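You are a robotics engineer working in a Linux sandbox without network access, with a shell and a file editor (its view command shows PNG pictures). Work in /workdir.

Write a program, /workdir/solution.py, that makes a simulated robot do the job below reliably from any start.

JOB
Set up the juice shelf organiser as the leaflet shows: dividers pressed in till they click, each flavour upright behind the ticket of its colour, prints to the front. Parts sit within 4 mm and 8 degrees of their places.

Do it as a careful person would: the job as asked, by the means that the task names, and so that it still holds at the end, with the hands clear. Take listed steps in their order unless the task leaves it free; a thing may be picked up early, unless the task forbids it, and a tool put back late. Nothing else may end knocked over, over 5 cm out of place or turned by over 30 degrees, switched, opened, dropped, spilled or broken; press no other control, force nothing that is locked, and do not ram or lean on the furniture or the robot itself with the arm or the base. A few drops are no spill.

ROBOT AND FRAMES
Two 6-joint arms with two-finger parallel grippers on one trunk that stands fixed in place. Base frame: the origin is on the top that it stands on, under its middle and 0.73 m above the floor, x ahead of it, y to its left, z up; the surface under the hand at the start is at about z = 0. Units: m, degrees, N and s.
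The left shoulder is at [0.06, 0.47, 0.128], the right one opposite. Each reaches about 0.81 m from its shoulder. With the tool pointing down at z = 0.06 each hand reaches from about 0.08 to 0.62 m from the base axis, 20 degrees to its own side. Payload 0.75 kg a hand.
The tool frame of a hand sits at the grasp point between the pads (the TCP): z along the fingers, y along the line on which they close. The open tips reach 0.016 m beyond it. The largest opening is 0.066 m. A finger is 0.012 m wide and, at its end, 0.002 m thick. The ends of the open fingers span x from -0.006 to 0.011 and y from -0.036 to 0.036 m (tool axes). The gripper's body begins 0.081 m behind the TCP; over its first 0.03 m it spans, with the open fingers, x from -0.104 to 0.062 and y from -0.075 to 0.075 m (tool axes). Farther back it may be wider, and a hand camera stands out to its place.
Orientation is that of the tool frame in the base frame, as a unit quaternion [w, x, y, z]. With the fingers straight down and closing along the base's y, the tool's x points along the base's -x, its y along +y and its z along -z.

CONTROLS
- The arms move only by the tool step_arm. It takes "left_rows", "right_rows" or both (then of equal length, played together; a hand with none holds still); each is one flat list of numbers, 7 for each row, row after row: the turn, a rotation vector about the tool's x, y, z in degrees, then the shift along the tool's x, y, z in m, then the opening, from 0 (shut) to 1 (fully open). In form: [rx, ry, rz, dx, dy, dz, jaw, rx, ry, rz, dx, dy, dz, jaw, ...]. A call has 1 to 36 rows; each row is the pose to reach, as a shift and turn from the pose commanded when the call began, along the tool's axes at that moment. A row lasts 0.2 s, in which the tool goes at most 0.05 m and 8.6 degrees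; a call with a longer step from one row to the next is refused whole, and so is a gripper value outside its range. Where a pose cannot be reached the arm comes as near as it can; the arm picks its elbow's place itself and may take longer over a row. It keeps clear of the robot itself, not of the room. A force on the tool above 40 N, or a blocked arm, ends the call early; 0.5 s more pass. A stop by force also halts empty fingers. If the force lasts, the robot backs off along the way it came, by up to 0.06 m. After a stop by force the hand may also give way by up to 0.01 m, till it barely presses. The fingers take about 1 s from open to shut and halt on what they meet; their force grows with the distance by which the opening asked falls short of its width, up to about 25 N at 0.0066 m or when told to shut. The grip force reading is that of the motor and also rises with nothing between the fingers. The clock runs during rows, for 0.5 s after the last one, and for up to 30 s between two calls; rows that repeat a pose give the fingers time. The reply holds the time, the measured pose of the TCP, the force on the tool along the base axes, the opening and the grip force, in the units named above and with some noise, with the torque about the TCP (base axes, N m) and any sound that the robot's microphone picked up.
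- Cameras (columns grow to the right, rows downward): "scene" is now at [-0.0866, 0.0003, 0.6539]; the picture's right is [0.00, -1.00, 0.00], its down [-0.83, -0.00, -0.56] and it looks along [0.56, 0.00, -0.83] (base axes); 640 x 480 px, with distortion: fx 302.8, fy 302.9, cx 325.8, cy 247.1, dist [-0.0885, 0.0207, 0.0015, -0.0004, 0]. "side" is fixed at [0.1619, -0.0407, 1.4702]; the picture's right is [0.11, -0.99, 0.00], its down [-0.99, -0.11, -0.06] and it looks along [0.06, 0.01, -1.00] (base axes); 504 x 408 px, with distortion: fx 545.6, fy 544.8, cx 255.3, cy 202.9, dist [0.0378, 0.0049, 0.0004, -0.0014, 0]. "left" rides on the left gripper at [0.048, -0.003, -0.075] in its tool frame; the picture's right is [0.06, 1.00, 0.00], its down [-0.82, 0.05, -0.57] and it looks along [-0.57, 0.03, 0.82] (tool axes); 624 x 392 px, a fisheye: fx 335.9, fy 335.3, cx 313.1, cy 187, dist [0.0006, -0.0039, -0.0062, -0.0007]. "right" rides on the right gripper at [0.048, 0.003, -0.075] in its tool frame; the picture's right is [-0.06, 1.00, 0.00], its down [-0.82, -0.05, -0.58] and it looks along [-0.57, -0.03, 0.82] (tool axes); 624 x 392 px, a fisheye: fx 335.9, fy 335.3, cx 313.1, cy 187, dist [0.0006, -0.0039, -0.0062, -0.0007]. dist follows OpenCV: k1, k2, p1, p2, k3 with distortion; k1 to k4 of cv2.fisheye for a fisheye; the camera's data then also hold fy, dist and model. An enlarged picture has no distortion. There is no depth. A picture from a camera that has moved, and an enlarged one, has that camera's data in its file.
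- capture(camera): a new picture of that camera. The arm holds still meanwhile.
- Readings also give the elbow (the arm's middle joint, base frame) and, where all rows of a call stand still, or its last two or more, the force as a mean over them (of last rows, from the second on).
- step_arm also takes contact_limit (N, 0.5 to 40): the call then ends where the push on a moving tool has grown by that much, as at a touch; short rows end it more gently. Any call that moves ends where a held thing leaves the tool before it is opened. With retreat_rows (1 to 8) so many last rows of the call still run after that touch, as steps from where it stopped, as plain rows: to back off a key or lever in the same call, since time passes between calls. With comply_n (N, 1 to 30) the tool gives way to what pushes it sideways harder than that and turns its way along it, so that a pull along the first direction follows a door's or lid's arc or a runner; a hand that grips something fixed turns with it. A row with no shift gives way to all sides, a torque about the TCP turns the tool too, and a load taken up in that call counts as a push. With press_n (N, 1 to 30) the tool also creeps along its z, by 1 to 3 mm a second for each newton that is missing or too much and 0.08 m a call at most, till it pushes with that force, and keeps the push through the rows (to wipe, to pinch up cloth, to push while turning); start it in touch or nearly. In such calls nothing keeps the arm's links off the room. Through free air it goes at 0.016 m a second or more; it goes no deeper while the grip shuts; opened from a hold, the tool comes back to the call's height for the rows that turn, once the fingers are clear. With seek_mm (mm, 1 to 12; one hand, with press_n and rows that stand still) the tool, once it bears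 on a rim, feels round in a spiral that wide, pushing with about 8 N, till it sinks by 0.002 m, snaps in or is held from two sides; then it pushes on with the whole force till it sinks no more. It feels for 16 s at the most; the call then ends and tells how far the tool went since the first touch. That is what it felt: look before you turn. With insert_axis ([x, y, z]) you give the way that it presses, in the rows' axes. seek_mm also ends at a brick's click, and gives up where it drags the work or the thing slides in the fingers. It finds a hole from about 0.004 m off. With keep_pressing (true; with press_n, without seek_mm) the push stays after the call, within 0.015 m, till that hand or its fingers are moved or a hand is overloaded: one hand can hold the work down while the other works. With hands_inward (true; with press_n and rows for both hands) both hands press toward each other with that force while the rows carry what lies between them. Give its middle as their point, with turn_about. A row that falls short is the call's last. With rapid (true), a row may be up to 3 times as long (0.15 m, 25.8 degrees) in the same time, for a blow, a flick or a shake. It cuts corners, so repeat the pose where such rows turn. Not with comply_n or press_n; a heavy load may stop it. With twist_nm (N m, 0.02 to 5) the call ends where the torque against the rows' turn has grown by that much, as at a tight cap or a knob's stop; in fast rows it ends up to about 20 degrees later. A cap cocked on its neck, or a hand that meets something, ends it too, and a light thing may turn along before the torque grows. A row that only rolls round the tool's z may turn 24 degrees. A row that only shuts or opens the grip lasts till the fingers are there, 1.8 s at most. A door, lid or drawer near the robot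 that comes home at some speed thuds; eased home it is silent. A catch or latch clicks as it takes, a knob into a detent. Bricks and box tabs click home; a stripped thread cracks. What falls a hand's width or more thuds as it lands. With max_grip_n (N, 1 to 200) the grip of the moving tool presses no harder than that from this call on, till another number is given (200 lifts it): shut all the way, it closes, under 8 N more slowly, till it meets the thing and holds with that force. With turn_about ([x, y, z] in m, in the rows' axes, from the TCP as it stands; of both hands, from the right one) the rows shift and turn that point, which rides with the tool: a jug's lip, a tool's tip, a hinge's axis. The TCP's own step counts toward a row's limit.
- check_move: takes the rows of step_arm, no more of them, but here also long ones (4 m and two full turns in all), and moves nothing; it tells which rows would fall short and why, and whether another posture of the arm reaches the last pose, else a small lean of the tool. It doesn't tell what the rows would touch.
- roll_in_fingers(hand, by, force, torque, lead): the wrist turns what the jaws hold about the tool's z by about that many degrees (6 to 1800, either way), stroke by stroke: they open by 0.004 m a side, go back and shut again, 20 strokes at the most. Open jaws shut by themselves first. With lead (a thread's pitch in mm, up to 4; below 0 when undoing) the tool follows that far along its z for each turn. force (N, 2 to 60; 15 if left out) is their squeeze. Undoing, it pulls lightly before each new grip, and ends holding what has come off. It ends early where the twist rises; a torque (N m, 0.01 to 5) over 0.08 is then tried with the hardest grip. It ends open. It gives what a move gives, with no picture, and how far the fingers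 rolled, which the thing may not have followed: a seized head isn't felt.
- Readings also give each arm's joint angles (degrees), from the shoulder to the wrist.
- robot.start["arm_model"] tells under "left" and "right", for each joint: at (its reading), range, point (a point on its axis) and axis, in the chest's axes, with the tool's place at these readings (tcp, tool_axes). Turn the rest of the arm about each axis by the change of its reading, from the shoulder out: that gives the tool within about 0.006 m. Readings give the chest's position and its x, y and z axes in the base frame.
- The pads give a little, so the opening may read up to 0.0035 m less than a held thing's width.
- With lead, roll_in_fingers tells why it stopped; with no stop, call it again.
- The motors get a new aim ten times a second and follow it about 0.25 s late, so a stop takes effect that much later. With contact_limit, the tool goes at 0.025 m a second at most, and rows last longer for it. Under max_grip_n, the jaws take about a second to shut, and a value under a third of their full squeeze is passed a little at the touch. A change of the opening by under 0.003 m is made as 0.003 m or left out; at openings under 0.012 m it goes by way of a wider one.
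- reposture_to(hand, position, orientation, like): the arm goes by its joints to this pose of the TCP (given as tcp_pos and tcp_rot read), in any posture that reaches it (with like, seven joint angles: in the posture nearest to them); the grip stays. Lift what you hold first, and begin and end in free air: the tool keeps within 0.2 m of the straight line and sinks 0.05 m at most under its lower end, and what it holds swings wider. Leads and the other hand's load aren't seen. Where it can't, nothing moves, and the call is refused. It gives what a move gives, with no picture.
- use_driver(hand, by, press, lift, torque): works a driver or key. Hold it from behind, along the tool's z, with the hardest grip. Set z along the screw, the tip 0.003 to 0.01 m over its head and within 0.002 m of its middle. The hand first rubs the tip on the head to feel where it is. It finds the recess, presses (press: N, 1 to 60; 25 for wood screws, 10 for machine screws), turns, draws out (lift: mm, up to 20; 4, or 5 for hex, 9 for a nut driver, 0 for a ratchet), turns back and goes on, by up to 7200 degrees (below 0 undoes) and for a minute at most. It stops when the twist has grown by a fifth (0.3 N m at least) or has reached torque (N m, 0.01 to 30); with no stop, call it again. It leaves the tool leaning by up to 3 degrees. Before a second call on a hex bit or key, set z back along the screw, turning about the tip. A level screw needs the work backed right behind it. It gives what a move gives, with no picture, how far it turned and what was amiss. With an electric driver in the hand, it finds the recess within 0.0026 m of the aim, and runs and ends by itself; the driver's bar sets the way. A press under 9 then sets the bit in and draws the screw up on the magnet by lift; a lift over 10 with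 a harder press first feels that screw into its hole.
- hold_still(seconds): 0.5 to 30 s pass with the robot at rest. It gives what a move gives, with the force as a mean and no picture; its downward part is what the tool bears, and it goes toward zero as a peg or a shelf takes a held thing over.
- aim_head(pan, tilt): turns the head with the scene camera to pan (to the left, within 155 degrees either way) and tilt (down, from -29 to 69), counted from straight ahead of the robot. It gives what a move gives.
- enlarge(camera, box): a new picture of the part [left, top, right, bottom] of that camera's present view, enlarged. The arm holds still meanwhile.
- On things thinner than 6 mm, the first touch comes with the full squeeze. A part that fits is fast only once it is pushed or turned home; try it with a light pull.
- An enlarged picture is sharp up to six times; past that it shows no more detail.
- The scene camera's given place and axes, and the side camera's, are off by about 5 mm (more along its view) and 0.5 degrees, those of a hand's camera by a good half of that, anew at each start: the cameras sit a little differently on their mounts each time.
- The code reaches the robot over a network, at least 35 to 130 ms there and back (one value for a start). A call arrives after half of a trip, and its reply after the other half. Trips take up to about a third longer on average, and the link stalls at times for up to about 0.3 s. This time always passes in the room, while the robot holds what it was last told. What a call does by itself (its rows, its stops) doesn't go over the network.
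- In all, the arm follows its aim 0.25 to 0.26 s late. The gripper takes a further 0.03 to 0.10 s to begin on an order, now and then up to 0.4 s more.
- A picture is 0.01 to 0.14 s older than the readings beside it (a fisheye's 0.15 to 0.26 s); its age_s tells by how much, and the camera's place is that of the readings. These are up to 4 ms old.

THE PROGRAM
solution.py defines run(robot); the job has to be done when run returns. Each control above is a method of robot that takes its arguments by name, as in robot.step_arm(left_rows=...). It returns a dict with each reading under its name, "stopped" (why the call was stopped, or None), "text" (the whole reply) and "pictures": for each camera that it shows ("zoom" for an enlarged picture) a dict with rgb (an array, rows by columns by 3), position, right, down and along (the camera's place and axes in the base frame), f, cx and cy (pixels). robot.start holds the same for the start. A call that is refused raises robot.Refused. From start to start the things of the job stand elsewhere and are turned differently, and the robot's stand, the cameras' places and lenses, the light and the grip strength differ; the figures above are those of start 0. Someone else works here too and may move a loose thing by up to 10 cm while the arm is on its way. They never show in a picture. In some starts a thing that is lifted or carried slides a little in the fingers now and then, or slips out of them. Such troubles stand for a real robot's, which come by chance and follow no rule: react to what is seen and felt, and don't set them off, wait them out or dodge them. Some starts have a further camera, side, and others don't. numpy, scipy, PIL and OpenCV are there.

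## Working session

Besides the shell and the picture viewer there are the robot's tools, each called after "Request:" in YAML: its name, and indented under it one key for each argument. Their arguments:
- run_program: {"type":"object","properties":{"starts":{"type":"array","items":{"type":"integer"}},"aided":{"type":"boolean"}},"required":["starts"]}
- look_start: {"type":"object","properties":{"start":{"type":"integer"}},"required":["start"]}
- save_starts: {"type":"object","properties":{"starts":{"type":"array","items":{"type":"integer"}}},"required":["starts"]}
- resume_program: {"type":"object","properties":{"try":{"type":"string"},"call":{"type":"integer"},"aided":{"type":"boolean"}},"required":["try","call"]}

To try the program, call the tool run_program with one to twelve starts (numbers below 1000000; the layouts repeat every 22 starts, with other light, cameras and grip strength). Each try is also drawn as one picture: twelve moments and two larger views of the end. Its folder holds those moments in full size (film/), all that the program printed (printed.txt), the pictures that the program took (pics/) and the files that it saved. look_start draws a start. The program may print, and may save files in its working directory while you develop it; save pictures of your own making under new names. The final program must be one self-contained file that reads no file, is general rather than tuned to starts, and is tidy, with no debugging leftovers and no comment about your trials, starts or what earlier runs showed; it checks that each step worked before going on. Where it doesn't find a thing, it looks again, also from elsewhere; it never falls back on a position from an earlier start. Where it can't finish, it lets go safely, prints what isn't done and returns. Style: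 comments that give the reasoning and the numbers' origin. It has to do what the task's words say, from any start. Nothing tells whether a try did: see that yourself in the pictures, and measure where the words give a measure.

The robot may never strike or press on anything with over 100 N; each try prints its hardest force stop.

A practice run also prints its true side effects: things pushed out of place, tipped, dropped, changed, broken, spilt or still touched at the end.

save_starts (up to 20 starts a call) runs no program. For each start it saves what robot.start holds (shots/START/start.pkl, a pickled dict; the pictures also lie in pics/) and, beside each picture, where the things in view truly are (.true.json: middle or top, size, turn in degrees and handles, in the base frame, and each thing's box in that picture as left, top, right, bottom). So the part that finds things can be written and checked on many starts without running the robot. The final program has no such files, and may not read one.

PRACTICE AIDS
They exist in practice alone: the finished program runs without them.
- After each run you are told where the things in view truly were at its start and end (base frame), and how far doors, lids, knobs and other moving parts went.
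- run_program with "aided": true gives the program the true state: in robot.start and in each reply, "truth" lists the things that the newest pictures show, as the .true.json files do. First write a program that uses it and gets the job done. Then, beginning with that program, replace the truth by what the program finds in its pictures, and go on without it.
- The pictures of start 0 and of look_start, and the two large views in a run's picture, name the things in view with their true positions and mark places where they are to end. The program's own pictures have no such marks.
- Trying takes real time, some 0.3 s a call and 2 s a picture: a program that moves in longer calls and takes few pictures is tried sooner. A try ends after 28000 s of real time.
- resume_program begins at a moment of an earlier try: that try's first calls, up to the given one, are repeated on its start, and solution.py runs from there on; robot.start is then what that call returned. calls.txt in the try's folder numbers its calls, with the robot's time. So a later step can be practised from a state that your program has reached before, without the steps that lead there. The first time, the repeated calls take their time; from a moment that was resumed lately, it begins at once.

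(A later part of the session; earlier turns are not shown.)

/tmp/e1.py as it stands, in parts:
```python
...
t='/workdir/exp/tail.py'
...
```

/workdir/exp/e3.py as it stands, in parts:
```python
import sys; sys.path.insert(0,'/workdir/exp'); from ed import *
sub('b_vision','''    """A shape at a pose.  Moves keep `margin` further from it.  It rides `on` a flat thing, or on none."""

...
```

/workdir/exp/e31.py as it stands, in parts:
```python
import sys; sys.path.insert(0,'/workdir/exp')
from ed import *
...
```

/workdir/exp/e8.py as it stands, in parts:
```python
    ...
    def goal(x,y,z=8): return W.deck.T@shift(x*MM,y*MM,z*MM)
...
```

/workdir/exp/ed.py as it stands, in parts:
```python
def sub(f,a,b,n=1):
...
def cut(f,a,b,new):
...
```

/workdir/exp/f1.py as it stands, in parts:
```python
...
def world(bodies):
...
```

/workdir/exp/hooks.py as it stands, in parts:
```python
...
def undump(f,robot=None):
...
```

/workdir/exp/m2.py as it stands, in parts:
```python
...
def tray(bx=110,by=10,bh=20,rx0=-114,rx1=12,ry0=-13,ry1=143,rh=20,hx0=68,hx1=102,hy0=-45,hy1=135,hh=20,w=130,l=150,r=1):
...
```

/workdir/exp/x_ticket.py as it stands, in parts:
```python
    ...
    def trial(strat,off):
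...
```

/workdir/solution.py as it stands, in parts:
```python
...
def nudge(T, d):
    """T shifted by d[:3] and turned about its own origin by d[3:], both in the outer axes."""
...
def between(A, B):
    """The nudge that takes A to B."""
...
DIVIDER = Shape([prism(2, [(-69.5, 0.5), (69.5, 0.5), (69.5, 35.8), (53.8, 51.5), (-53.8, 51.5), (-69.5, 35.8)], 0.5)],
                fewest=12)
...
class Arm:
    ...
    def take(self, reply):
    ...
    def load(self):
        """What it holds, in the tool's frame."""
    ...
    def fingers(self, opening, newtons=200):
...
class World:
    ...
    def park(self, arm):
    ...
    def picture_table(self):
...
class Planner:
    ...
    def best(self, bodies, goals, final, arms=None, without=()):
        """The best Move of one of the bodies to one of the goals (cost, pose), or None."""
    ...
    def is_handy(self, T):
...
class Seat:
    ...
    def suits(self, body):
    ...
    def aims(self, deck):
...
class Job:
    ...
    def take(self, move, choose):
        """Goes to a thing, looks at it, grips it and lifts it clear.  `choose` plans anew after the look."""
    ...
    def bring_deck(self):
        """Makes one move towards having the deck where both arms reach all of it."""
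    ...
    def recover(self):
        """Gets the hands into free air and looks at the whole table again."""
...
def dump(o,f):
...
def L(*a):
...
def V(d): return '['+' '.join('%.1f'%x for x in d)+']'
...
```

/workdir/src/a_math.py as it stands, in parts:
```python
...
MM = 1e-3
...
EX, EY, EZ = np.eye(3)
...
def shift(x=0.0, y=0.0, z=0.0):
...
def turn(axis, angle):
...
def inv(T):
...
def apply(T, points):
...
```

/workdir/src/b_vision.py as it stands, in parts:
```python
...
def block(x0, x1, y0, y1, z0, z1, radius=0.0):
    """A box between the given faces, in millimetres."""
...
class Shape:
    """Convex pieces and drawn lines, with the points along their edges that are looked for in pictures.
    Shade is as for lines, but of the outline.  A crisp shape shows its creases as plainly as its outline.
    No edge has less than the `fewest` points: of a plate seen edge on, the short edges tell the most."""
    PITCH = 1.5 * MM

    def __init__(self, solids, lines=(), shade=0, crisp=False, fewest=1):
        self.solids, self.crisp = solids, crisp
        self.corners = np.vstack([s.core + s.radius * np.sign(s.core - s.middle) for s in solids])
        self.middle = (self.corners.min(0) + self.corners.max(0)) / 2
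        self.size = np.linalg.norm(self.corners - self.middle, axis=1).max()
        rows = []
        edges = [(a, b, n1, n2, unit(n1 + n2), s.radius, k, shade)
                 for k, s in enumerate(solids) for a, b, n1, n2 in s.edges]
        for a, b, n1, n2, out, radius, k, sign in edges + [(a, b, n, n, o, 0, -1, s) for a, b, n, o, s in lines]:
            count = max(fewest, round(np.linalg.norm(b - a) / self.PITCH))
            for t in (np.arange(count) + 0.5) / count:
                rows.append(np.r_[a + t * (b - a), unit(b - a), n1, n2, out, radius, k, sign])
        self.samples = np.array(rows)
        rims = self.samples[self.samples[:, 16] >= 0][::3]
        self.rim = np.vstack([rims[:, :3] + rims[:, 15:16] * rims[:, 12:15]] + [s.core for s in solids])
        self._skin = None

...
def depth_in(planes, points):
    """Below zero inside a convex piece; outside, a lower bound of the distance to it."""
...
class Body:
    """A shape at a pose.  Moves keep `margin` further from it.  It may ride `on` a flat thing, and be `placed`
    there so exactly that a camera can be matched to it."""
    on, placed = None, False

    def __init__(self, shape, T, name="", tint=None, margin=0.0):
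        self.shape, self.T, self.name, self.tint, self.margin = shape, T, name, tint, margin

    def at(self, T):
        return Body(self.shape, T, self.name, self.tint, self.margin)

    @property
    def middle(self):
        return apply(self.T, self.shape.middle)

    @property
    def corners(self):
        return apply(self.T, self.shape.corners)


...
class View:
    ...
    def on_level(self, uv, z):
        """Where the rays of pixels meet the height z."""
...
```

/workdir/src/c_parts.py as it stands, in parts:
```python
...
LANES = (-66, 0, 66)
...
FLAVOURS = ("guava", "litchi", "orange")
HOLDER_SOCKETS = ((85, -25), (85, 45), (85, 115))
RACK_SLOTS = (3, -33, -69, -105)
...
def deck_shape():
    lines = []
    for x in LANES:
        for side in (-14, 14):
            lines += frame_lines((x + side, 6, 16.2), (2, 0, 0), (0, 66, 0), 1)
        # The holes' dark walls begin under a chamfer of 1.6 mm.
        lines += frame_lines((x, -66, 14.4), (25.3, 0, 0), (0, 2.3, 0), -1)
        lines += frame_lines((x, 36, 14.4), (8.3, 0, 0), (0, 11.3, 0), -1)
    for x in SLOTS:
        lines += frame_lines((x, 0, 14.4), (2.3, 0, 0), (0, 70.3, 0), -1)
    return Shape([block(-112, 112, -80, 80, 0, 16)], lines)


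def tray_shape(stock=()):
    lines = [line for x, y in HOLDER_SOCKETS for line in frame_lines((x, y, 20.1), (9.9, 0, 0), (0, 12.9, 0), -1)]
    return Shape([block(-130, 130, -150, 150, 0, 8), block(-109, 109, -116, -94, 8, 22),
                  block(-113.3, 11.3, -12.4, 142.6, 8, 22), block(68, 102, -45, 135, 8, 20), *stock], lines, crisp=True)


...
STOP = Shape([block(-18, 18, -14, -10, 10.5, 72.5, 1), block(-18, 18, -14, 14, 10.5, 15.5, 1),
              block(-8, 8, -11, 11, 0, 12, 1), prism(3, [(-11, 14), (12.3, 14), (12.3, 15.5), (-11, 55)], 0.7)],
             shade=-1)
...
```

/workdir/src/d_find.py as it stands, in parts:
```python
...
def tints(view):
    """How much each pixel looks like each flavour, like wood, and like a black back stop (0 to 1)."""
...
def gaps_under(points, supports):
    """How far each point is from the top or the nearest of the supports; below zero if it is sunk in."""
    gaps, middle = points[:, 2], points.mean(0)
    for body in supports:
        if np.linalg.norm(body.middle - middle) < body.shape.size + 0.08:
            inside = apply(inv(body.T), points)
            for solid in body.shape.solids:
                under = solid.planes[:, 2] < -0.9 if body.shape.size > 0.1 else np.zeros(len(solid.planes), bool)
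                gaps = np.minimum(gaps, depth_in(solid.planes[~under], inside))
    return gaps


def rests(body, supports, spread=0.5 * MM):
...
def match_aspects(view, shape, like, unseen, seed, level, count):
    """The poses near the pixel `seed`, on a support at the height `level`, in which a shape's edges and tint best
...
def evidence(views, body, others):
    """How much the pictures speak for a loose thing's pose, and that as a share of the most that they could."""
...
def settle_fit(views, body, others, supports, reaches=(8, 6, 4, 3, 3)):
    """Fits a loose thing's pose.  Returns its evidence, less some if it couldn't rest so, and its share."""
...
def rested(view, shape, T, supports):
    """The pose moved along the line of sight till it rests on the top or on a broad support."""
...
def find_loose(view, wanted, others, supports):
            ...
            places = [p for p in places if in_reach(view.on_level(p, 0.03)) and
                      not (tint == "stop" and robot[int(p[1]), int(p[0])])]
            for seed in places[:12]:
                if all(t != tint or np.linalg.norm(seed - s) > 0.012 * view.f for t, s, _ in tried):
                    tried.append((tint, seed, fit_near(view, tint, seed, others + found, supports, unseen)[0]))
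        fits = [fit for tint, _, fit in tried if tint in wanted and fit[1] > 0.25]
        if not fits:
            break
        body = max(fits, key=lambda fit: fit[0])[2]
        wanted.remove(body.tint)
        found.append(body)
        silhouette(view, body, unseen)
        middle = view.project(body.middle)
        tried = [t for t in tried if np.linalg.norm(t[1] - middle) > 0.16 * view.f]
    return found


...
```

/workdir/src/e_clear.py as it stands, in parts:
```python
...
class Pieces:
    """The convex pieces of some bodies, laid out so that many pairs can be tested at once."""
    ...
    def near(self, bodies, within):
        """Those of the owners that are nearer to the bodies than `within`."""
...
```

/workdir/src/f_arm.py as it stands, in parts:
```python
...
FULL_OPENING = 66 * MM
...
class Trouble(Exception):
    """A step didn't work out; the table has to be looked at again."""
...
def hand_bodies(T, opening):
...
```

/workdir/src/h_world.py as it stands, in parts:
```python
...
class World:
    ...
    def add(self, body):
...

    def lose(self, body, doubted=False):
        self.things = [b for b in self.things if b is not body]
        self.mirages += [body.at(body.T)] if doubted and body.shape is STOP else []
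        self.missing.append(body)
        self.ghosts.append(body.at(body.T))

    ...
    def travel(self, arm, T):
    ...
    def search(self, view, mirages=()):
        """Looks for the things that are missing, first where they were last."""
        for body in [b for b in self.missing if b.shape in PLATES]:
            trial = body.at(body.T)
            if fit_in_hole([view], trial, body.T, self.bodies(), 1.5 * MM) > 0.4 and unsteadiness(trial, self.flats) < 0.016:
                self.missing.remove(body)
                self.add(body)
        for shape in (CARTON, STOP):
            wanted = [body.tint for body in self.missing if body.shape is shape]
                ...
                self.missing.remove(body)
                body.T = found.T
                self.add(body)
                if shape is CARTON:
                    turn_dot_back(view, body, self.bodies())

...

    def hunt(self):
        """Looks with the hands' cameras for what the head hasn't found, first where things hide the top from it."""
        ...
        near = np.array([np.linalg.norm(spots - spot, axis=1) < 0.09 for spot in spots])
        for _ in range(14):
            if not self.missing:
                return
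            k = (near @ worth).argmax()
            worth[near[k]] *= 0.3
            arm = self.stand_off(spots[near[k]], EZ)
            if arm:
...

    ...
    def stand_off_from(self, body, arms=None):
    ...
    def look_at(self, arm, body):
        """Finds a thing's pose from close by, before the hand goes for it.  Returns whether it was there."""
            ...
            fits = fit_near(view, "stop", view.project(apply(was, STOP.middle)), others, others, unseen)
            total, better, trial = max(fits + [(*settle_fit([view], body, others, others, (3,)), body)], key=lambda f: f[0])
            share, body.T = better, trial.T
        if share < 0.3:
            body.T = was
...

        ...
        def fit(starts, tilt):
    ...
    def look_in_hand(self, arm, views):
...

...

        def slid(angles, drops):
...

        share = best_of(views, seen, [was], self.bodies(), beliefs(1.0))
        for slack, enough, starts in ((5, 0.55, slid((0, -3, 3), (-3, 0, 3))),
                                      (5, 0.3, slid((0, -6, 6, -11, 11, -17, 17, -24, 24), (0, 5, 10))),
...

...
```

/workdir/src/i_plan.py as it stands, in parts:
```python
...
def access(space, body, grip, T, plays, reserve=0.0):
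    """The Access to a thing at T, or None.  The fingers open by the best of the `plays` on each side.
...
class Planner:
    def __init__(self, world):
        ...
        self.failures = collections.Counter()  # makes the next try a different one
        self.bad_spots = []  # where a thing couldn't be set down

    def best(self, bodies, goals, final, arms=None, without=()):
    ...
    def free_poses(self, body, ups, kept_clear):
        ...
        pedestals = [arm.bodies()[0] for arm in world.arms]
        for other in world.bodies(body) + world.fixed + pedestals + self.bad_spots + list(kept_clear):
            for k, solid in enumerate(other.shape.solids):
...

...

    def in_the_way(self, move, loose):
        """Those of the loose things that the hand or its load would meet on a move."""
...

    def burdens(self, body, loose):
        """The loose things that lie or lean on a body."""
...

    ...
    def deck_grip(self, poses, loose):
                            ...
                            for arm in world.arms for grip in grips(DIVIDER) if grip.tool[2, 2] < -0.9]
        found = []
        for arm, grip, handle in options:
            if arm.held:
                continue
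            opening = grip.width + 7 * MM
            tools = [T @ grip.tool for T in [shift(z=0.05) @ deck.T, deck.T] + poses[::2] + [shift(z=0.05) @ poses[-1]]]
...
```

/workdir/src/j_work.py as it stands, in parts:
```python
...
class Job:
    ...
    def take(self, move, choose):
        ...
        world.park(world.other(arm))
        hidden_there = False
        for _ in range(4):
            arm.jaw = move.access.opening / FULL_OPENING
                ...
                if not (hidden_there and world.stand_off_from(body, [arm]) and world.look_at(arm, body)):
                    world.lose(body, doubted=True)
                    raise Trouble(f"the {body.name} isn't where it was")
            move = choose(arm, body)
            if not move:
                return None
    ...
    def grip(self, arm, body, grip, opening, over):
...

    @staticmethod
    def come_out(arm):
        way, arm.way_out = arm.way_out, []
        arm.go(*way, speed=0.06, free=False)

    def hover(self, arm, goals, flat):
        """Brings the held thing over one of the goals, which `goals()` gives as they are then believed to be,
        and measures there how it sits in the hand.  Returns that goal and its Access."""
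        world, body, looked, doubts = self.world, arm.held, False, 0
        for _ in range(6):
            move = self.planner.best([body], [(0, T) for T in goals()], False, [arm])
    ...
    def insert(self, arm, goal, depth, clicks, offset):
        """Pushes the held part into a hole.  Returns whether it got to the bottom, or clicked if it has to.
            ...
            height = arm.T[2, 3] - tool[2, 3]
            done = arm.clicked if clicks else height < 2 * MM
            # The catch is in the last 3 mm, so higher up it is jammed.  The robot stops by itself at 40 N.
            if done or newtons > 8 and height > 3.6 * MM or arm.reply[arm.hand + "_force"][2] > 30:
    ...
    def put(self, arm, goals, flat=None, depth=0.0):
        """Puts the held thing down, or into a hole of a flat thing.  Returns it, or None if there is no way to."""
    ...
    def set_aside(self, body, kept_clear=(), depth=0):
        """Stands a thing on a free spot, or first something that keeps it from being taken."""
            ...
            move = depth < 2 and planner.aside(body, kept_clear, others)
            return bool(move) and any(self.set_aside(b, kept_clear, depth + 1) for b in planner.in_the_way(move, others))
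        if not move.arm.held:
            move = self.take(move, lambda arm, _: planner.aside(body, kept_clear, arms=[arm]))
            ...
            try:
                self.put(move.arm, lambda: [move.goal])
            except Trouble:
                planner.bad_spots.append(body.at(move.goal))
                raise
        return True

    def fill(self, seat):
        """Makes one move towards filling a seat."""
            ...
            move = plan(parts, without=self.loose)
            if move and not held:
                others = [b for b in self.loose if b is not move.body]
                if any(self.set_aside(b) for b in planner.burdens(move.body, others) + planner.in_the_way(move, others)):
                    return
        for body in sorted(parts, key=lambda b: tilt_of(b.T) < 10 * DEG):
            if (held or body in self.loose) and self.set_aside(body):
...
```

View /workdir/v/m.jpg

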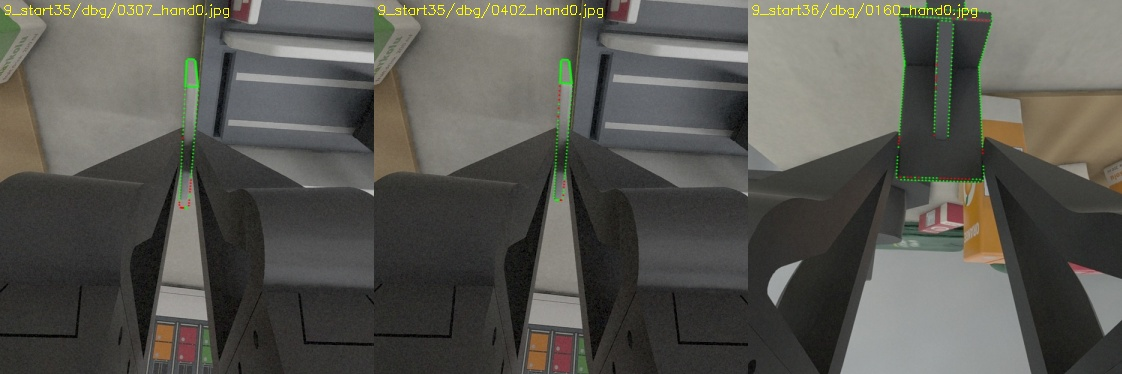

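```bash
cd /workdir && cat > exp/e32.py <<'E'
import sys; sys.path.insert(0,'/workdir/exp')
from ed import *
sub('b_vision', '''    No edge has less than the `fewest` points: of a plate seen edge on, the short edges tell the most."""''',
 '''    No edge has less than the `fewest` points: of a plate seen edge on, the short edges tell the most.
    Sockets are the places, in millimetres, where the foot of a back stop can stand sunk in it."""''')
sub('b_vision', '''crisp=False, fewest=1):
        self.solids, self.crisp = solids, crisp''', '''crisp=False, fewest=1, sockets=()):
        self.solids, self.crisp, self.sockets = solids, crisp, np.array(sockets) * MM''')
sub('b_vision', '''    there so exactly that a camera can be matched to it."""
    on, placed = None, False''', '''    there so exactly that a camera can be matched to it.  A `doubtful` one has been seen only faintly."""
    on, placed, doubtful = None, False, False''')
sub('c_parts', "return Shape([block(-112, 112, -80, 80, 0, 16)], lines)", "return Shape([block(-112, 112, -80, 80, 0, 16)], lines, sockets=[(x, 36, 5.5) for x in LANES])")
sub('c_parts', "HOLDER_SOCKETS = ((85, -25), (85, 45), (85, 115))", "HOLDER_SOCKETS = [(85, y, 9.5) for y in (-25, 45, 115)]")
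sub('c_parts', "for x, y in HOLDER_SOCKETS for line", "for x, y, _ in HOLDER_SOCKETS for line")
sub('c_parts', "*stock], lines, crisp=True)", "*stock],\n                 lines, crisp=True, sockets=HOLDER_SOCKETS)")
sub('d_find', '''            inside = apply(inv(body.T), points)
            for solid in body.shape.solids:
                under = solid.planes[:, 2] < -0.9 if body.shape.size > 0.1 else np.zeros(len(solid.planes), bool)
                gaps = np.minimum(gaps, depth_in(solid.planes[~under], inside))
''', '''            inside = apply(inv(body.T), points)
            for socket in body.shape.sockets:  # nothing bears in there
                inside[(np.abs(inside - socket)[:, :2] < (10 * MM, 13 * MM)).all(1), 2] = 1
            for solid in body.shape.solids:
                under = solid.planes[:, 2] < -0.9 if body.shape.size > 0.1 else np.zeros(len(solid.planes), bool)
                gaps = np.minimum(gaps, depth_in(solid.planes[~under], inside))
''')
sub('d_find', '''    found = []
    for T in match_aspects(view, shape, tints(view)[tint], unseen, seed, level, count):
        body = Body(shape, rested(view, shape, T, supports), tint, tint)
        found.append((*settle_fit([view], body, others, supports), body))
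    return sorted(found, key=lambda f: -f[0])''', '''    poses = [rested(view, shape, T, supports) for T in match_aspects(view, shape, tints(view)[tint], unseen, seed, level, count)]
    for flat in supports if shape is STOP else ():
        sunk = [flat.T @ shift(*socket) @ turn(EZ, a) for socket in flat.shape.sockets for a in (0, math.pi)]
        poses += [T for T in sunk if math.dist(view.on_level(seed, 0.045), apply(T, shape.middle)) < 0.035]
    bodies = [Body(shape, T, tint, tint) for T in poses]
    return sorted(((*settle_fit([view], body, others, supports), body) for body in bodies), key=lambda f: -f[0])''')
sub('d_find', '''        body = max(fits, key=lambda fit: fit[0])[2]
        wanted.remove(body.tint)''', '''        _, share, body = max(fits, key=lambda fit: fit[0])
        body.doubtful = share < 0.42
        wanted.remove(body.tint)''')
sub('h_world', '''                body.T = found.T
                self.add(body)''', '''                body.T, body.doubtful = found.T, found.doubtful
                self.add(body)''')
sub('h_world', '''            total, better, trial = max(fits + [(*settle_fit([view], body, others, others, (3,)), body)], key=lambda f: f[0])
            share, body.T = better, trial.T
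''', '''            _, share, trial = max(fits + [(*settle_fit([view], body, others, others, (3,)), body)], key=lambda f: f[0])
            # Some cameras show black as grey, and then only the edges speak for it.
            share, body.T = max(share, evidence([view], Body(STOP, trial.T), others)[1]), trial.T
''')
sub('h_world', '''        for _ in range(14):
            if not self.missing:
                return
''', '''        for _ in range(14):
            self.confirm()
            if not self.missing:
                return
''')
sub('h_world', '''    def hunt(self):''', '''    def confirm(self):
        """Takes a closer look at the doubtful things, and gives up those that it doesn't bear out."""
        for body in [body for body in self.things if body.doubtful]:
            arm, body.doubtful = self.stand_off_from(body), False
            if not (arm and self.look_at(arm, body)):
                self.lose(body, mirage=True)

    def hunt(self):''')
sub('h_world', '''    def lose(self, body, doubted=False):
        self.things = [b for b in self.things if b is not body]
        self.mirages += [body.at(body.T)] if doubted and body.shape is STOP else []
''', '''    def lose(self, body, mirage=False):
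        self.things = [b for b in self.things if b is not body]
        self.mirages += [body.at(body.T)] if mirage and body.shape is STOP else []
''')
sub('j_work', "            world.lose(body, doubted=True)\n        raise Trouble(f\"no way", "            world.lose(body, mirage=True)\n        raise Trouble(f\"no way")
cut('j_work', "        hidden_there = False\n", "            move = choose(arm, body)\n", '''        seen_from_afar = False
        for _ in range(5):
            arm.jaw = move.access.opening / FULL_OPENING
            world.travel(arm, body.T @ move.grip.tool @ shift(z=-move.access.back))
            # From low down, a cloth or the like may hide it, and then the look from afar has to do.
            low = (arm.T @ arm.fisheye_mount)[2, 3] < 0.1
            if not (low and seen_from_afar or world.look_at(arm, body)):
                if seen_from_afar or not (world.stand_off_from(body, [arm]) and world.look_at(arm, body)):
                    world.lose(body, mirage=True)
                    raise Trouble(f"the {body.name} isn't where it was")
                seen_from_afar = True
''')
# spots
sub('i_plan', "        self.bad_spots = []  # where a thing couldn't be set down\n", "        self.used_spots = collections.defaultdict(list)  # if a thing has to be set aside again, that spot was no good\n")
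sub('i_plan', "pedestals + self.bad_spots + list", "pedestals + self.used_spots[body] + list")
sub('j_work', '''            try:
                self.put(move.arm, lambda: [move.goal])
            except Trouble:
                planner.bad_spots.append(body.at(move.goal))
                raise
''', '''            planner.used_spots[body].append(body.at(move.goal))
            self.put(move.arm, lambda: [move.goal])
''')
cut('i_plan', "    def in_the_way(self, move, loose):", "    def burdens(self", '''    @staticmethod
    def swept(move):
        """The hand and its load at steps of their way, where they take a thing and where they leave it."""
        bodies = []
        for T, step in itertools.product((move.body.T, move.goal), np.linspace(0, 0.06, 4)):
            bodies += hand_bodies(T @ move.grip.tool @ shift(z=-step), min(FULL_OPENING, move.grip.width + 8 * MM))
            bodies += [move.body.at(shift(z=step) @ T)]
        return bodies

''')
sub('j_work', '''            return bool(move) and any(self.set_aside(b, kept_clear, depth + 1) for b in planner.in_the_way(move, others))
''', '''            return bool(move) and self.make_way(move, others, kept_clear, depth + 1)
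''')
sub('j_work', '''    def fill(self, seat):''', '''    def make_way(self, move, loose, kept_clear=(), depth=0):
        """Sets aside one of the loose things that are in a move's way.  Returns whether it could."""
        swept = self.planner.swept(move)
        met = self.planner.burdens(move.body, loose) + Pieces(loose).near(swept, 8 * MM)
        return any(self.set_aside(body, [*kept_clear, *swept], depth) for body in met)

    def fill(self, seat):''')
sub('j_work', '''            if move and not held:
                others = [b for b in self.loose if b is not move.body]
                if any(self.set_aside(b) for b in planner.burdens(move.body, others) + planner.in_the_way(move, others)):
                    return
''', '''            if move and not held and self.make_way(move, [b for b in self.loose if b is not move.body]):
                return
''')
sub('j_work', '''            done = arm.clicked if clicks else height < 2 * MM
''', '''            # What stops over half way in will drop in by itself, or has slid down in the pads and is at the bottom.
            done = arm.clicked if clicks else height < (2 if newtons < 8 else 6) * MM
''')
sub('h_world', "slid((0, -3, 3), (-3, 0, 3))", "slid((0, -3, 3), (-2, 1, 5))")
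E
python3 exp/e32.py && sed -n '/def take/,/return move/p' src/j_work.py && cat exp/ed.py && ./py exp/k2.py && sed -n 1,40p exp/t3.py
```

```text
    def take(self, move, choose):
        """Goes to a thing, looks at it, grips it and lifts it clear.  `choose` plans anew after the look."""
        world, arm, body = self.world, move.arm, move.body
        world.park(world.other(arm))
        seen_from_afar = False
        for _ in range(5):
            arm.jaw = move.access.opening / FULL_OPENING
            world.travel(arm, body.T @ move.grip.tool @ shift(z=-move.access.back))
            # From low down, a cloth or the like may hide it, and then the look from afar has to do.
            low = (arm.T @ arm.fisheye_mount)[2, 3] < 0.1
            if not (low and seen_from_afar or world.look_at(arm, body)):
                if seen_from_afar or not (world.stand_off_from(body, [arm]) and world.look_at(arm, body)):
                    world.lose(body, mirage=True)
                    raise Trouble(f"the {body.name} isn't where it was")
                seen_from_afar = True
            move = choose(arm, body)
            if not move:
                return None
            tool = body.T @ move.grip.tool
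            over = tool @ shift(z=-move.access.back)
            distance, angle = apart(arm.T, over)
            if distance < 0.022 and angle < 12 * DEG:
                break
        else:
            raise Trouble(f"can't settle on a grip for the {body.name}")
        self.planner.failures[body, id(move.grip)] += 0.7
        self.grip(arm, body, move.grip, move.access.opening, over)
        world.things.remove(body)
        arm.way_out = [shift(*lift) @ arm.T for lift in move.access.lifts]
        self.come_out(arm)
        return move

def sub(f,a,b,n=1):
    f='/workdir/src/'+f+'.py' if '/' not in f else f
    s=open(f).read(); assert s.count(a)>=1,(f,a[:60]); open(f,'w').write(s.replace(a,b) if n==0 else s.replace(a,b,n))
def cut(f,a,b,new):
    f='/workdir/src/'+f+'.py' if '/' not in f else f
    s=open(f).read(); i=s.index(a); j=s.index(b,i) if b else len(s); open(f,'w').write(s[:i]+new+s[j:])
0169 [333. 278.  56.] 1 -92 eye [320. 318. 216.]
  0.095 0.41 [339. 283.  46.] 2 -90 tint 0.49 edge 0.53
  0.006 0.02 [341. 283.  46.] 1 91 tint 0.25 edge 0.18
  0.003 0.11 [335. 284.  55.] 4 -90 tint 0.28 edge 0.23
0184 [320. 344.  44.] 3 -77 eye [293. 377. 203.]
  0.078 0.27 [321. 346.  44.] 3 -76 tint 0.39 edge 0.38
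  0.061 0.19 [322. 342.  45.] 6 -75 tint 0.40 edge 0.28
  0.036 0.15 [320. 350.  45.] 12 -77 tint 0.36 edge 0.25
from dev import *
F=pickle.load(open('exp/flat.pkl','rb')); ims=[]; res={}
def robot_bases(): return [Body(Shape([block(-102,102,-102,102,0,20),block(-75,75,-75,75,0,75),block(-50,50,-50,50,0,150),block(-200,0,-50,50,0,75)]),shift(.06,s*.47,0)) for s in (1,-1)]+[Body(Shape([block(-45,45,-45,45,0,30),block(-25,25,-25,25,0,400)]),np.eye(4))]
for s in map(int,sys.argv[1:]) if len(sys.argv)>1 else range(22):
    V=scene(s); V.rig.T=F[s][0]; tr=truth(s); V.blockers=[b for a in parked() for b in a.bodies()]+[Body(POST_FOOT,np.eye(4))]
    D,TR,B,L=(Body(sh,T) for sh,T in zip((DECK,TRAY,BOARD,LEAFLET),F[s][1:])); S=stock_on(TR.T)
    d=[t for t in tr if t['name']=='lane deck'][0]; W=flat_pose(*d['centre'][:2],0,d['yaw']*DEG)@inv(D.T)
    t0=time.time(); O=[D,TR,B,L]+S
    C=find_loose(V,FLAVOURS*2,O,[D,TR,B]); t1=time.time()
    P=find_loose(V,['stop']*3,O+C,[D,TR,B]+S); t2=time.time()
    txt=''
    for t in tr:
        if 'carton' in t['name'] or 'stop' in t['name']:
            k='stop' if 'stop' in t['name'] else t['name'].split()[0]
            c=[b for b in C+P if b.tint==k]
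            if not c: txt+=f' {k[0]}:NONE'; continue
            b=min(c,key=lambda b:np.linalg.norm(apply(W,b.middle)-t['centre'])); e=np.linalg.norm(apply(W,b.middle)-t['centre'])/MM
            dt=tilt_of(b.T)/DEG-t['tilt']; bad=e>7 or abs(dt)>8
            txt+=f" {k[0]}:{evidence([V],b,O+C+P)[1]:.2f}"+(f"[{e:.0f}mm {dt:.0f}d]" if bad else '')
    print(s,txt,'%.0f %.0f'%(t1-t0,t2-t1),flush=True); res[s]=[(b.tint,b.T) for b in C+P]
    if len(sys.argv)>1: ims.append(draw(V,C+P,O+C+P,s=1,gap=4)[250:1100])
if ims: mont(ims,'v/a.png',1,.8)
else: pickle.dump(res,open('exp/loose.pkl','wb'))
```

```bash
cd /workdir && (timeout 550 ./py exp/t3.py 0 1 2 3 4 5 6 7 8 9 10 > v/t3a.txt 2>&1 & timeout 550 ./py exp/t3.py 11 12 13 14 15 16 17 18 19 20 21 > v/t3b.txt 2>&1; wait); cat v/t3a.txt v/t3b.txt | cut -c1-150
```

```text
0  s:0.55 s:0.80 s:0.39 g:0.73 l:0.75 o:0.76 g:0.80 l:0.86 o:0.88 7 10
1  s:0.74 s:0.71 s:0.48 g:0.83 l:0.81 o:0.75 g:0.88 l:0.85 o:0.83 6 13
2  s:0.74 s:0.72 s:0.68 g:0.83 l:0.78 o:0.83 g:0.85 l:0.82 o:0.90 6 10
3  s:0.77 s:0.70 s:0.66 g:0.72 l:0.73 o:0.79 g:0.81 l:0.81 o:0.85 8 10
4  s:0.51 s:0.73 s:0.73 g:0.70 l:0.81 o:0.78 g:0.84 l:0.85 o:0.84 6 9
5  s:0.63 s:0.69 s:0.71 g:0.64 l:0.78 o:0.89 g:0.88 l:0.80 o:0.81 7 8
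6  s:0.55 s:0.69[92mm 22d] s:0.69 g:0.75 l:0.79 o:0.76 g:0.77 l:0.76 o:0.82 7 8
7  s:0.73 s:0.71 s:0.69 g:0.73 l:0.76 o:0.80 g:0.74 l:0.81 o:0.75 6 11
8  s:0.62 s:0.59 s:0.69 g:0.77 l:0.84 o:0.71 g:0.79 l:0.89 o:0.84 6 9
9  s:0.57 s:0.61 s:0.70 g:0.82 l:0.78 o:0.74 g:0.73 l:0.78 o:0.75 6 8
10  s:0.57 s:0.65 s:0.68 g:0.84 l:0.77 o:0.78 g:0.80 l:0.83 o:0.82 8 8
11  s:0.60[2mm 15d] s:0.78 s:0.50 g:0.82 l:0.80 o:0.81 g:0.76 l:0.90 o:0.85 8 11
12  s:0.72 s:0.66 s:0.72 g:0.78 l:0.78 o:0.87 g:0.81 l:0.80 o:0.77 6 11
13  s:0.66 s:0.59 s:0.66 g:0.74 l:0.80 o:0.59 g:0.84 l:0.79 o:0.91 6 12
14  s:0.58 s:0.61 s:0.60[5mm 16d] g:0.78 l:0.78 o:0.84 g:0.84 l:0.86 o:0.85 7 11
15  s:0.73 s:0.68 s:0.59 g:0.85 l:0.80 o:0.82 g:0.85 l:0.90 o:0.83 5 10
16  s:0.44 s:0.69 s:0.59 g:0.81 l:0.83 o:0.80 g:0.72 l:0.80 o:0.92 5 9
17  s:0.57 s:0.67 s:0.50 g:0.71 l:0.69 o:0.67 g:0.78 l:0.85 o:0.79 5 8
18  s:0.76 s:0.50 s:0.62 g:0.78 l:0.80 o:0.79 g:0.80 l:0.81 o:0.80 5 9
19  s:0.69 s:0.56 s:0.40 g:0.78 l:0.83 o:0.80 g:0.85 l:0.85 o:0.77 6 8
20  s:0.78 s:0.63 s:0.55 g:0.79 l:0.75 o:0.76 g:0.73 l:0.76 o:0.81 5 7
21  s:0.63 s:0.50 s:0.59 g:0.78 l:0.86 o:0.78 g:0.60 l:0.79 o:0.84 6 8
```

```bash
cd /workdir && cat mk && cat > exp/drop_data.py <<'E'
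def _work(J, mishaps):
    W=J.world; rng=np.random.default_rng(int(W.tray.T[0,3]*1e5))
    while not J.planner.is_handy(W.deck.T): J.bring_deck()
    dump((W.picture_table(), W.bodies()), 'dbg/ref.pkl')
    fs=list(rng.permutation([0.0,0.25,0.5,0.8,1.0]))
    for k,seat in enumerate(J.seats[:10]):
        try:
            if seat.shape is STOP: continue
            if seat.shape is DIVIDER and k in (0,2): J.fill(seat); continue
            parts=[b for b in W.things if seat.suits(b) and b.on is W.tray]
            plan=lambda bodies,**o: J.planner.best(bodies,[(0,T) for T in seat.aims(W.deck)],True,**o)
            move=J.take(plan(parts), lambda arm,body: plan([body],arms=[arm])); arm=move.arm
            over=shift(z=.05)@move.goal@arm.grip.tool; f=fs.pop()
            T=nudge(arm.T,between(arm.T,over)*f)
            for up in (0.005,.03,.06):
                try: W.travel(arm,shift(z=up)@T); break
                except Trouble: pass
            body=arm.held; body.T=arm.T@arm.load.T; arm.fingers(0.012); arm.held=None; R.hold_still(seconds=1)
            W.park(arm); v=W.picture_table(); R.capture(camera='scene')
            tr=[t for t in R.truth if t['name'] in ('lane deck','lane divider') or 'ticket' in t['name']]
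            dump((v,W.bodies(),body,tr),f'dbg/drop{k}.pkl'); L('drop',k,f,V(body.middle/MM),[(t['name'][:6],t['centre'],t['tilt']) for t in tr if t['tilt']>8])
        except mishaps as m: L('ERR',k,m); J.recover()
Job.work=_work
E
./mk 7000 && cat exp/drop_data.py >> solution.py
```

```text
#!/bin/sh
# ./mk [LIMIT_S] [RESUME_SNAPSHOT] [STOP_AT] : dev build with logging
cd /workdir; cat src/*.py exp/hooks.py > solution.py
echo "LIMIT=${1:-9000}; RESUME='${2:+/workdir/}$2'; STOP_AT='$3'" >> solution.py; cat exp/tail.py >> solution.py
./py -c "compile(open('solution.py').read(),'s','exec')"
```

Request:
run_program:
  starts: [2,17,16]
  aided: true

```text
start 2: the program ran to its end; ended at 456 s after 267 calls; force stops 0; side effects: none; picture: runs/030_start2/film.png
truly, at the start (base frame, m): lane deck middle [0.335, 0.042, 0.008], turned 19.0 degrees; back stop middle [0.488, 0.285, 0.044], turned 135.0 degrees; back stop middle [0.399, 0.307, 0.044], turned 125.0 degrees; back stop middle [0.319, 0.422, 0.044], turned 91.0 degrees; guava shelf ticket middle [0.244, 0.3, 0.031], turned -99.0 degrees; litchi shelf ticket middle [0.268, 0.448, 0.031], turned -99.0 degrees; orange shelf ticket middle [0.256, 0.374, 0.031], turned -99.0 degrees; guava drink carton middle [0.158, -0.165, 0.06], turned -119.0 degrees; litchi drink carton middle [0.231, -0.343, 0.068], turned -162.0 degrees; orange drink carton middle [0.311, -0.214, 0.068], turned -91.0 degrees; guava drink carton middle [0.391, -0.156, 0.068], turned -59.0 degrees; litchi drink carton middle [0.496, -0.381, 0.068], turned -20.0 degrees; orange drink carton middle [0.477, -0.254, 0.068], turned -66.0 degrees; lane divider middle [0.44, 0.451, 0.034], turned -99.0 degrees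; lane divider middle [0.435, 0.416, 0.034], turned -99.0 degrees; lane divider middle [0.429, 0.38, 0.034], turned -99.0 degrees
truly, at the end (base frame, m): lane deck middle [0.225, 0.031, 0.008], turned 5.0 degrees; back stop middle [0.488, 0.285, 0.044], turned 135.0 degrees; back stop middle [0.399, 0.307, 0.044], turned 125.0 degrees; back stop middle [0.319, 0.422, 0.044], turned 91.0 degrees; guava shelf ticket middle [0.182, 0.027, 0.039], turned -16.0 degrees; litchi shelf ticket middle [0.204, -0.039, 0.041], turned -87.0 degrees; orange shelf ticket middle [0.256, 0.374, 0.031], turned -99.0 degrees; guava drink carton middle [0.158, -0.165, 0.06], turned -119.0 degrees; litchi drink carton middle [0.231, -0.343, 0.068], turned -162.0 degrees; orange drink carton middle [0.311, -0.214, 0.068], turned -91.0 degrees; guava drink carton middle [0.391, -0.156, 0.068], turned -59.0 degrees; litchi drink carton middle [0.496, -0.381, 0.068], turned -20.0 degrees; orange drink carton middle [0.477, -0.254, 0.068], turned -66.0 degrees; lane divider middle [0.258, 0.034, 0.03], turned -175.0 degrees; lane divider middle [0.313, 0.178, 0.006], turned 92.0 degrees; lane divider middle [0.127, 0.023, 0.03], turned -175.0 degrees
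Not done: divider, divider, back stop, back stop, back stop, guava ticket, litchi ticket, orange ticket, back guava carton, back litchi carton, back orange carton, front guava carton, front litchi carton, front orange carton
calls 267 robot 454 s wall 585 s mem 667 MB

start 17: the program ran to its end; ended at 453 s after 263 calls; force stops 0; side effects: none; picture: runs/030_start17/film.png
truly, at the start (base frame, m): lane deck middle [0.314, 0.021, 0.008], turned 159.0 degrees; back stop middle [0.32, 0.32, 0.044], turned 160.0 degrees; back stop middle [0.321, 0.476, 0.044], turned -179.0 degrees; back stop middle [0.396, 0.323, 0.044], turned -23.0 degrees; guava shelf ticket middle [0.268, 0.288, 0.031], turned -88.0 degrees; litchi shelf ticket middle [0.263, 0.438, 0.031], turned -88.0 degrees; orange shelf ticket middle [0.266, 0.363, 0.031], turned -88.0 degrees; guava drink carton middle [0.121, -0.32, 0.06], turned 50.0 degrees; litchi drink carton middle [0.133, -0.144, 0.024], turned 160.0 degrees; orange drink carton middle [0.144, -0.22, 0.06], turned -8.0 degrees; guava drink carton middle [0.448, -0.169, 0.068], turned -10.0 degrees; litchi drink carton middle [0.477, -0.277, 0.068], turned -25.0 degrees; orange drink carton middle [0.355, -0.267, 0.068], turned 18.0 degrees; lane divider middle [0.432, 0.473, 0.034], turned -88.0 degrees; lane divider middle [0.434, 0.437, 0.034], turned -88.0 degrees; lane divider middle [0.435, 0.401, 0.034], turned -88.0 degrees
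truly, at the end (base frame, m): lane deck middle [0.232, 0.003, 0.008], turned 178.0 degrees; back stop middle [0.32, 0.32, 0.044], turned 160.0 degrees; back stop middle [0.321, 0.476, 0.044], turned -179.0 degrees; back stop middle [0.396, 0.323, 0.044], turned -23.0 degrees; guava shelf ticket middle [0.286, 0.177, 0.023], turned -135.0 degrees; litchi shelf ticket middle [0.213, 0.367, 0.008], turned -88.0 degrees; orange shelf ticket middle [0.201, 0.112, 0.002], turned 177.0 degrees; guava drink carton middle [0.121, -0.32, 0.06], turned 50.0 degrees; litchi drink carton middle [0.133, -0.144, 0.024], turned 160.0 degrees; orange drink carton middle [0.144, -0.22, 0.06], turned -8.0 degrees; guava drink carton middle [0.448, -0.169, 0.068], turned -10.0 degrees; litchi drink carton middle [0.477, -0.277, 0.068], turned -25.0 degrees; orange drink carton middle [0.355, -0.267, 0.068], turned 18.0 degrees; lane divider middle [0.432, 0.473, 0.034], turned -88.0 degrees; lane divider middle [0.2, 0.004, 0.03], turned 178.0 degrees; lane divider middle [0.274, 0.016, 0.018], turned 16.0 degrees
Not done: divider, divider, back stop, back stop, back stop, guava ticket, litchi ticket, orange ticket, back guava carton, back litchi carton, back orange carton, front guava carton, front litchi carton, front orange carton
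calls 263 robot 450 s wall 584 s mem 720 MB

start 16: the program ran to its end; ended at 456 s after 265 calls; force stops 0; side effects: none; picture: runs/030_start16/film.png
truly, at the start (base frame, m): lane deck middle [0.286, 0.014, 0.008], turned 88.0 degrees; back stop middle [0.322, 0.358, 0.044], turned 70.0 degrees; back stop middle [0.336, 0.208, 0.036], turned -134.0 degrees; back stop middle [0.47, 0.208, 0.036], turned 164.0 degrees; guava shelf ticket middle [0.25, 0.326, 0.031], turned -96.0 degrees; litchi shelf ticket middle [0.266, 0.475, 0.031], turned -96.0 degrees; orange shelf ticket middle [0.258, 0.4, 0.031], turned -96.0 degrees; guava drink carton middle [0.168, -0.145, 0.06], turned -175.0 degrees; litchi drink carton middle [0.268, -0.234, 0.068], turned -30.0 degrees; orange drink carton middle [0.143, -0.333, 0.024], turned 41.0 degrees; guava drink carton middle [0.547, -0.497, 0.021], turned 5.0 degrees; litchi drink carton middle [0.494, -0.165, 0.068], turned -117.0 degrees; orange drink carton middle [0.481, -0.312, 0.068], turned 61.0 degrees; lane divider middle [0.438, 0.487, 0.034], turned -96.0 degrees; lane divider middle [0.434, 0.451, 0.034], turned -96.0 degrees; lane divider middle [0.43, 0.415, 0.034], turned -96.0 degrees
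truly, at the end (base frame, m): lane deck middle [0.23, 0.009, 0.008], turned 171.0 degrees; back stop middle [0.32, 0.358, 0.044], turned 71.0 degrees; back stop middle [0.328, 0.223, 0.025], turned -97.0 degrees; back stop middle [0.47, 0.208, 0.036], turned 164.0 degrees; guava shelf ticket middle [0.292, 0.142, 0.002], turned -170.0 degrees; litchi shelf ticket middle [0.263, 0.474, 0.031], turned -96.0 degrees; orange shelf ticket middle [0.205, 0.314, 0.01], turned -113.0 degrees; guava drink carton middle [0.168, -0.145, 0.06], turned -175.0 degrees; litchi drink carton middle [0.268, -0.234, 0.068], turned -30.0 degrees; orange drink carton middle [0.143, -0.333, 0.024], turned 41.0 degrees; guava drink carton middle [0.547, -0.497, 0.021], turned 5.0 degrees; litchi drink carton middle [0.494, -0.165, 0.068], turned -117.0 degrees; orange drink carton middle [0.481, -0.312, 0.068], turned 61.0 degrees; lane divider middle [0.146, 0.003, 0.018], turned 46.0 degrees; lane divider middle [0.197, 0.014, 0.03], turned 171.0 degrees; lane divider middle [0.364, 0.228, 0.007], turned -96.0 degrees
Not done: divider, divider, back stop, back stop, back stop, guava ticket, litchi ticket, orange ticket, back guava carton, back litchi carton, back orange carton, front guava carton, front litchi carton, front orange carton
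calls 265 robot 454 s wall 588 s mem 667 MB
```

```bash
cd /workdir && grep -h " drop\|ERR" runs/030_start{2,17,16}/log.txt | cut -d' ' -f3- | cut -c1-60; cat > exp/k3.py <<'E'
from dev import *
ims=[]
for s in (2,17,16):
    v,B,b,tr=undump(f'runs/030_start{s}/dbg/drop9.pkl',None)
    ims.append(cv2.resize(v.rgb[380:1000,250:1350,::-1],None,fx=.62,fy=.62))
ims.append(ims[0]*0)
cv2.imwrite('v/m.jpg',np.vstack([np.hstack(ims[:2]),np.hstack(ims[2:])]))
E
./py exp/k3.py
```

```text
drop 1 0.50 [315.8 220.9 75.4] [('lane d', [0.313, 0.178, 0.
drop 3 0.25 [401.0 266.5 70.3] [('lane d', [0.313, 0.178, 0.
drop 7 0.80 [183.6 25.8 79.8] [('lane d', [0.313, 0.178, 0.0
drop 8 1.00 [236.8 -35.4 84.7] [('litchi', [0.204, -0.039, 0
drop 9 0.00 [256.1 372.5 62.3] [('litchi', [0.204, -0.039, 0
drop 1 1.00 [260.8 -0.0 82.8] [('lane d', [0.274, 0.016, 0.0
drop 3 0.00 [433.1 472.8 64.7] [('lane d', [0.274, 0.016, 0.
drop 7 0.50 [282.6 175.0 71.8] [('lane d', [0.274, 0.016, 0.
drop 8 0.25 [258.5 345.9 76.3] [('litchi', [0.213, 0.367, 0.
drop 9 0.80 [184.3 128.2 80.3] [('litchi', [0.213, 0.367, 0.
drop 1 0.50 [346.9 205.0 74.7] [('lane d', [0.365, 0.228, 0.
drop 3 1.00 [132.5 19.5 84.7] [('lane d', [0.146, 0.003, 0.0
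drop 7 0.80 [295.4 111.2 79.7] [('guava ', [0.292, 0.142, 0.
drop 8 0.00 [266.7 469.4 64.8] [('guava ', [0.292, 0.142, 0.
drop 9 0.25 [238.0 318.5 68.7] [('guava ', [0.292, 0.142, 0.
```

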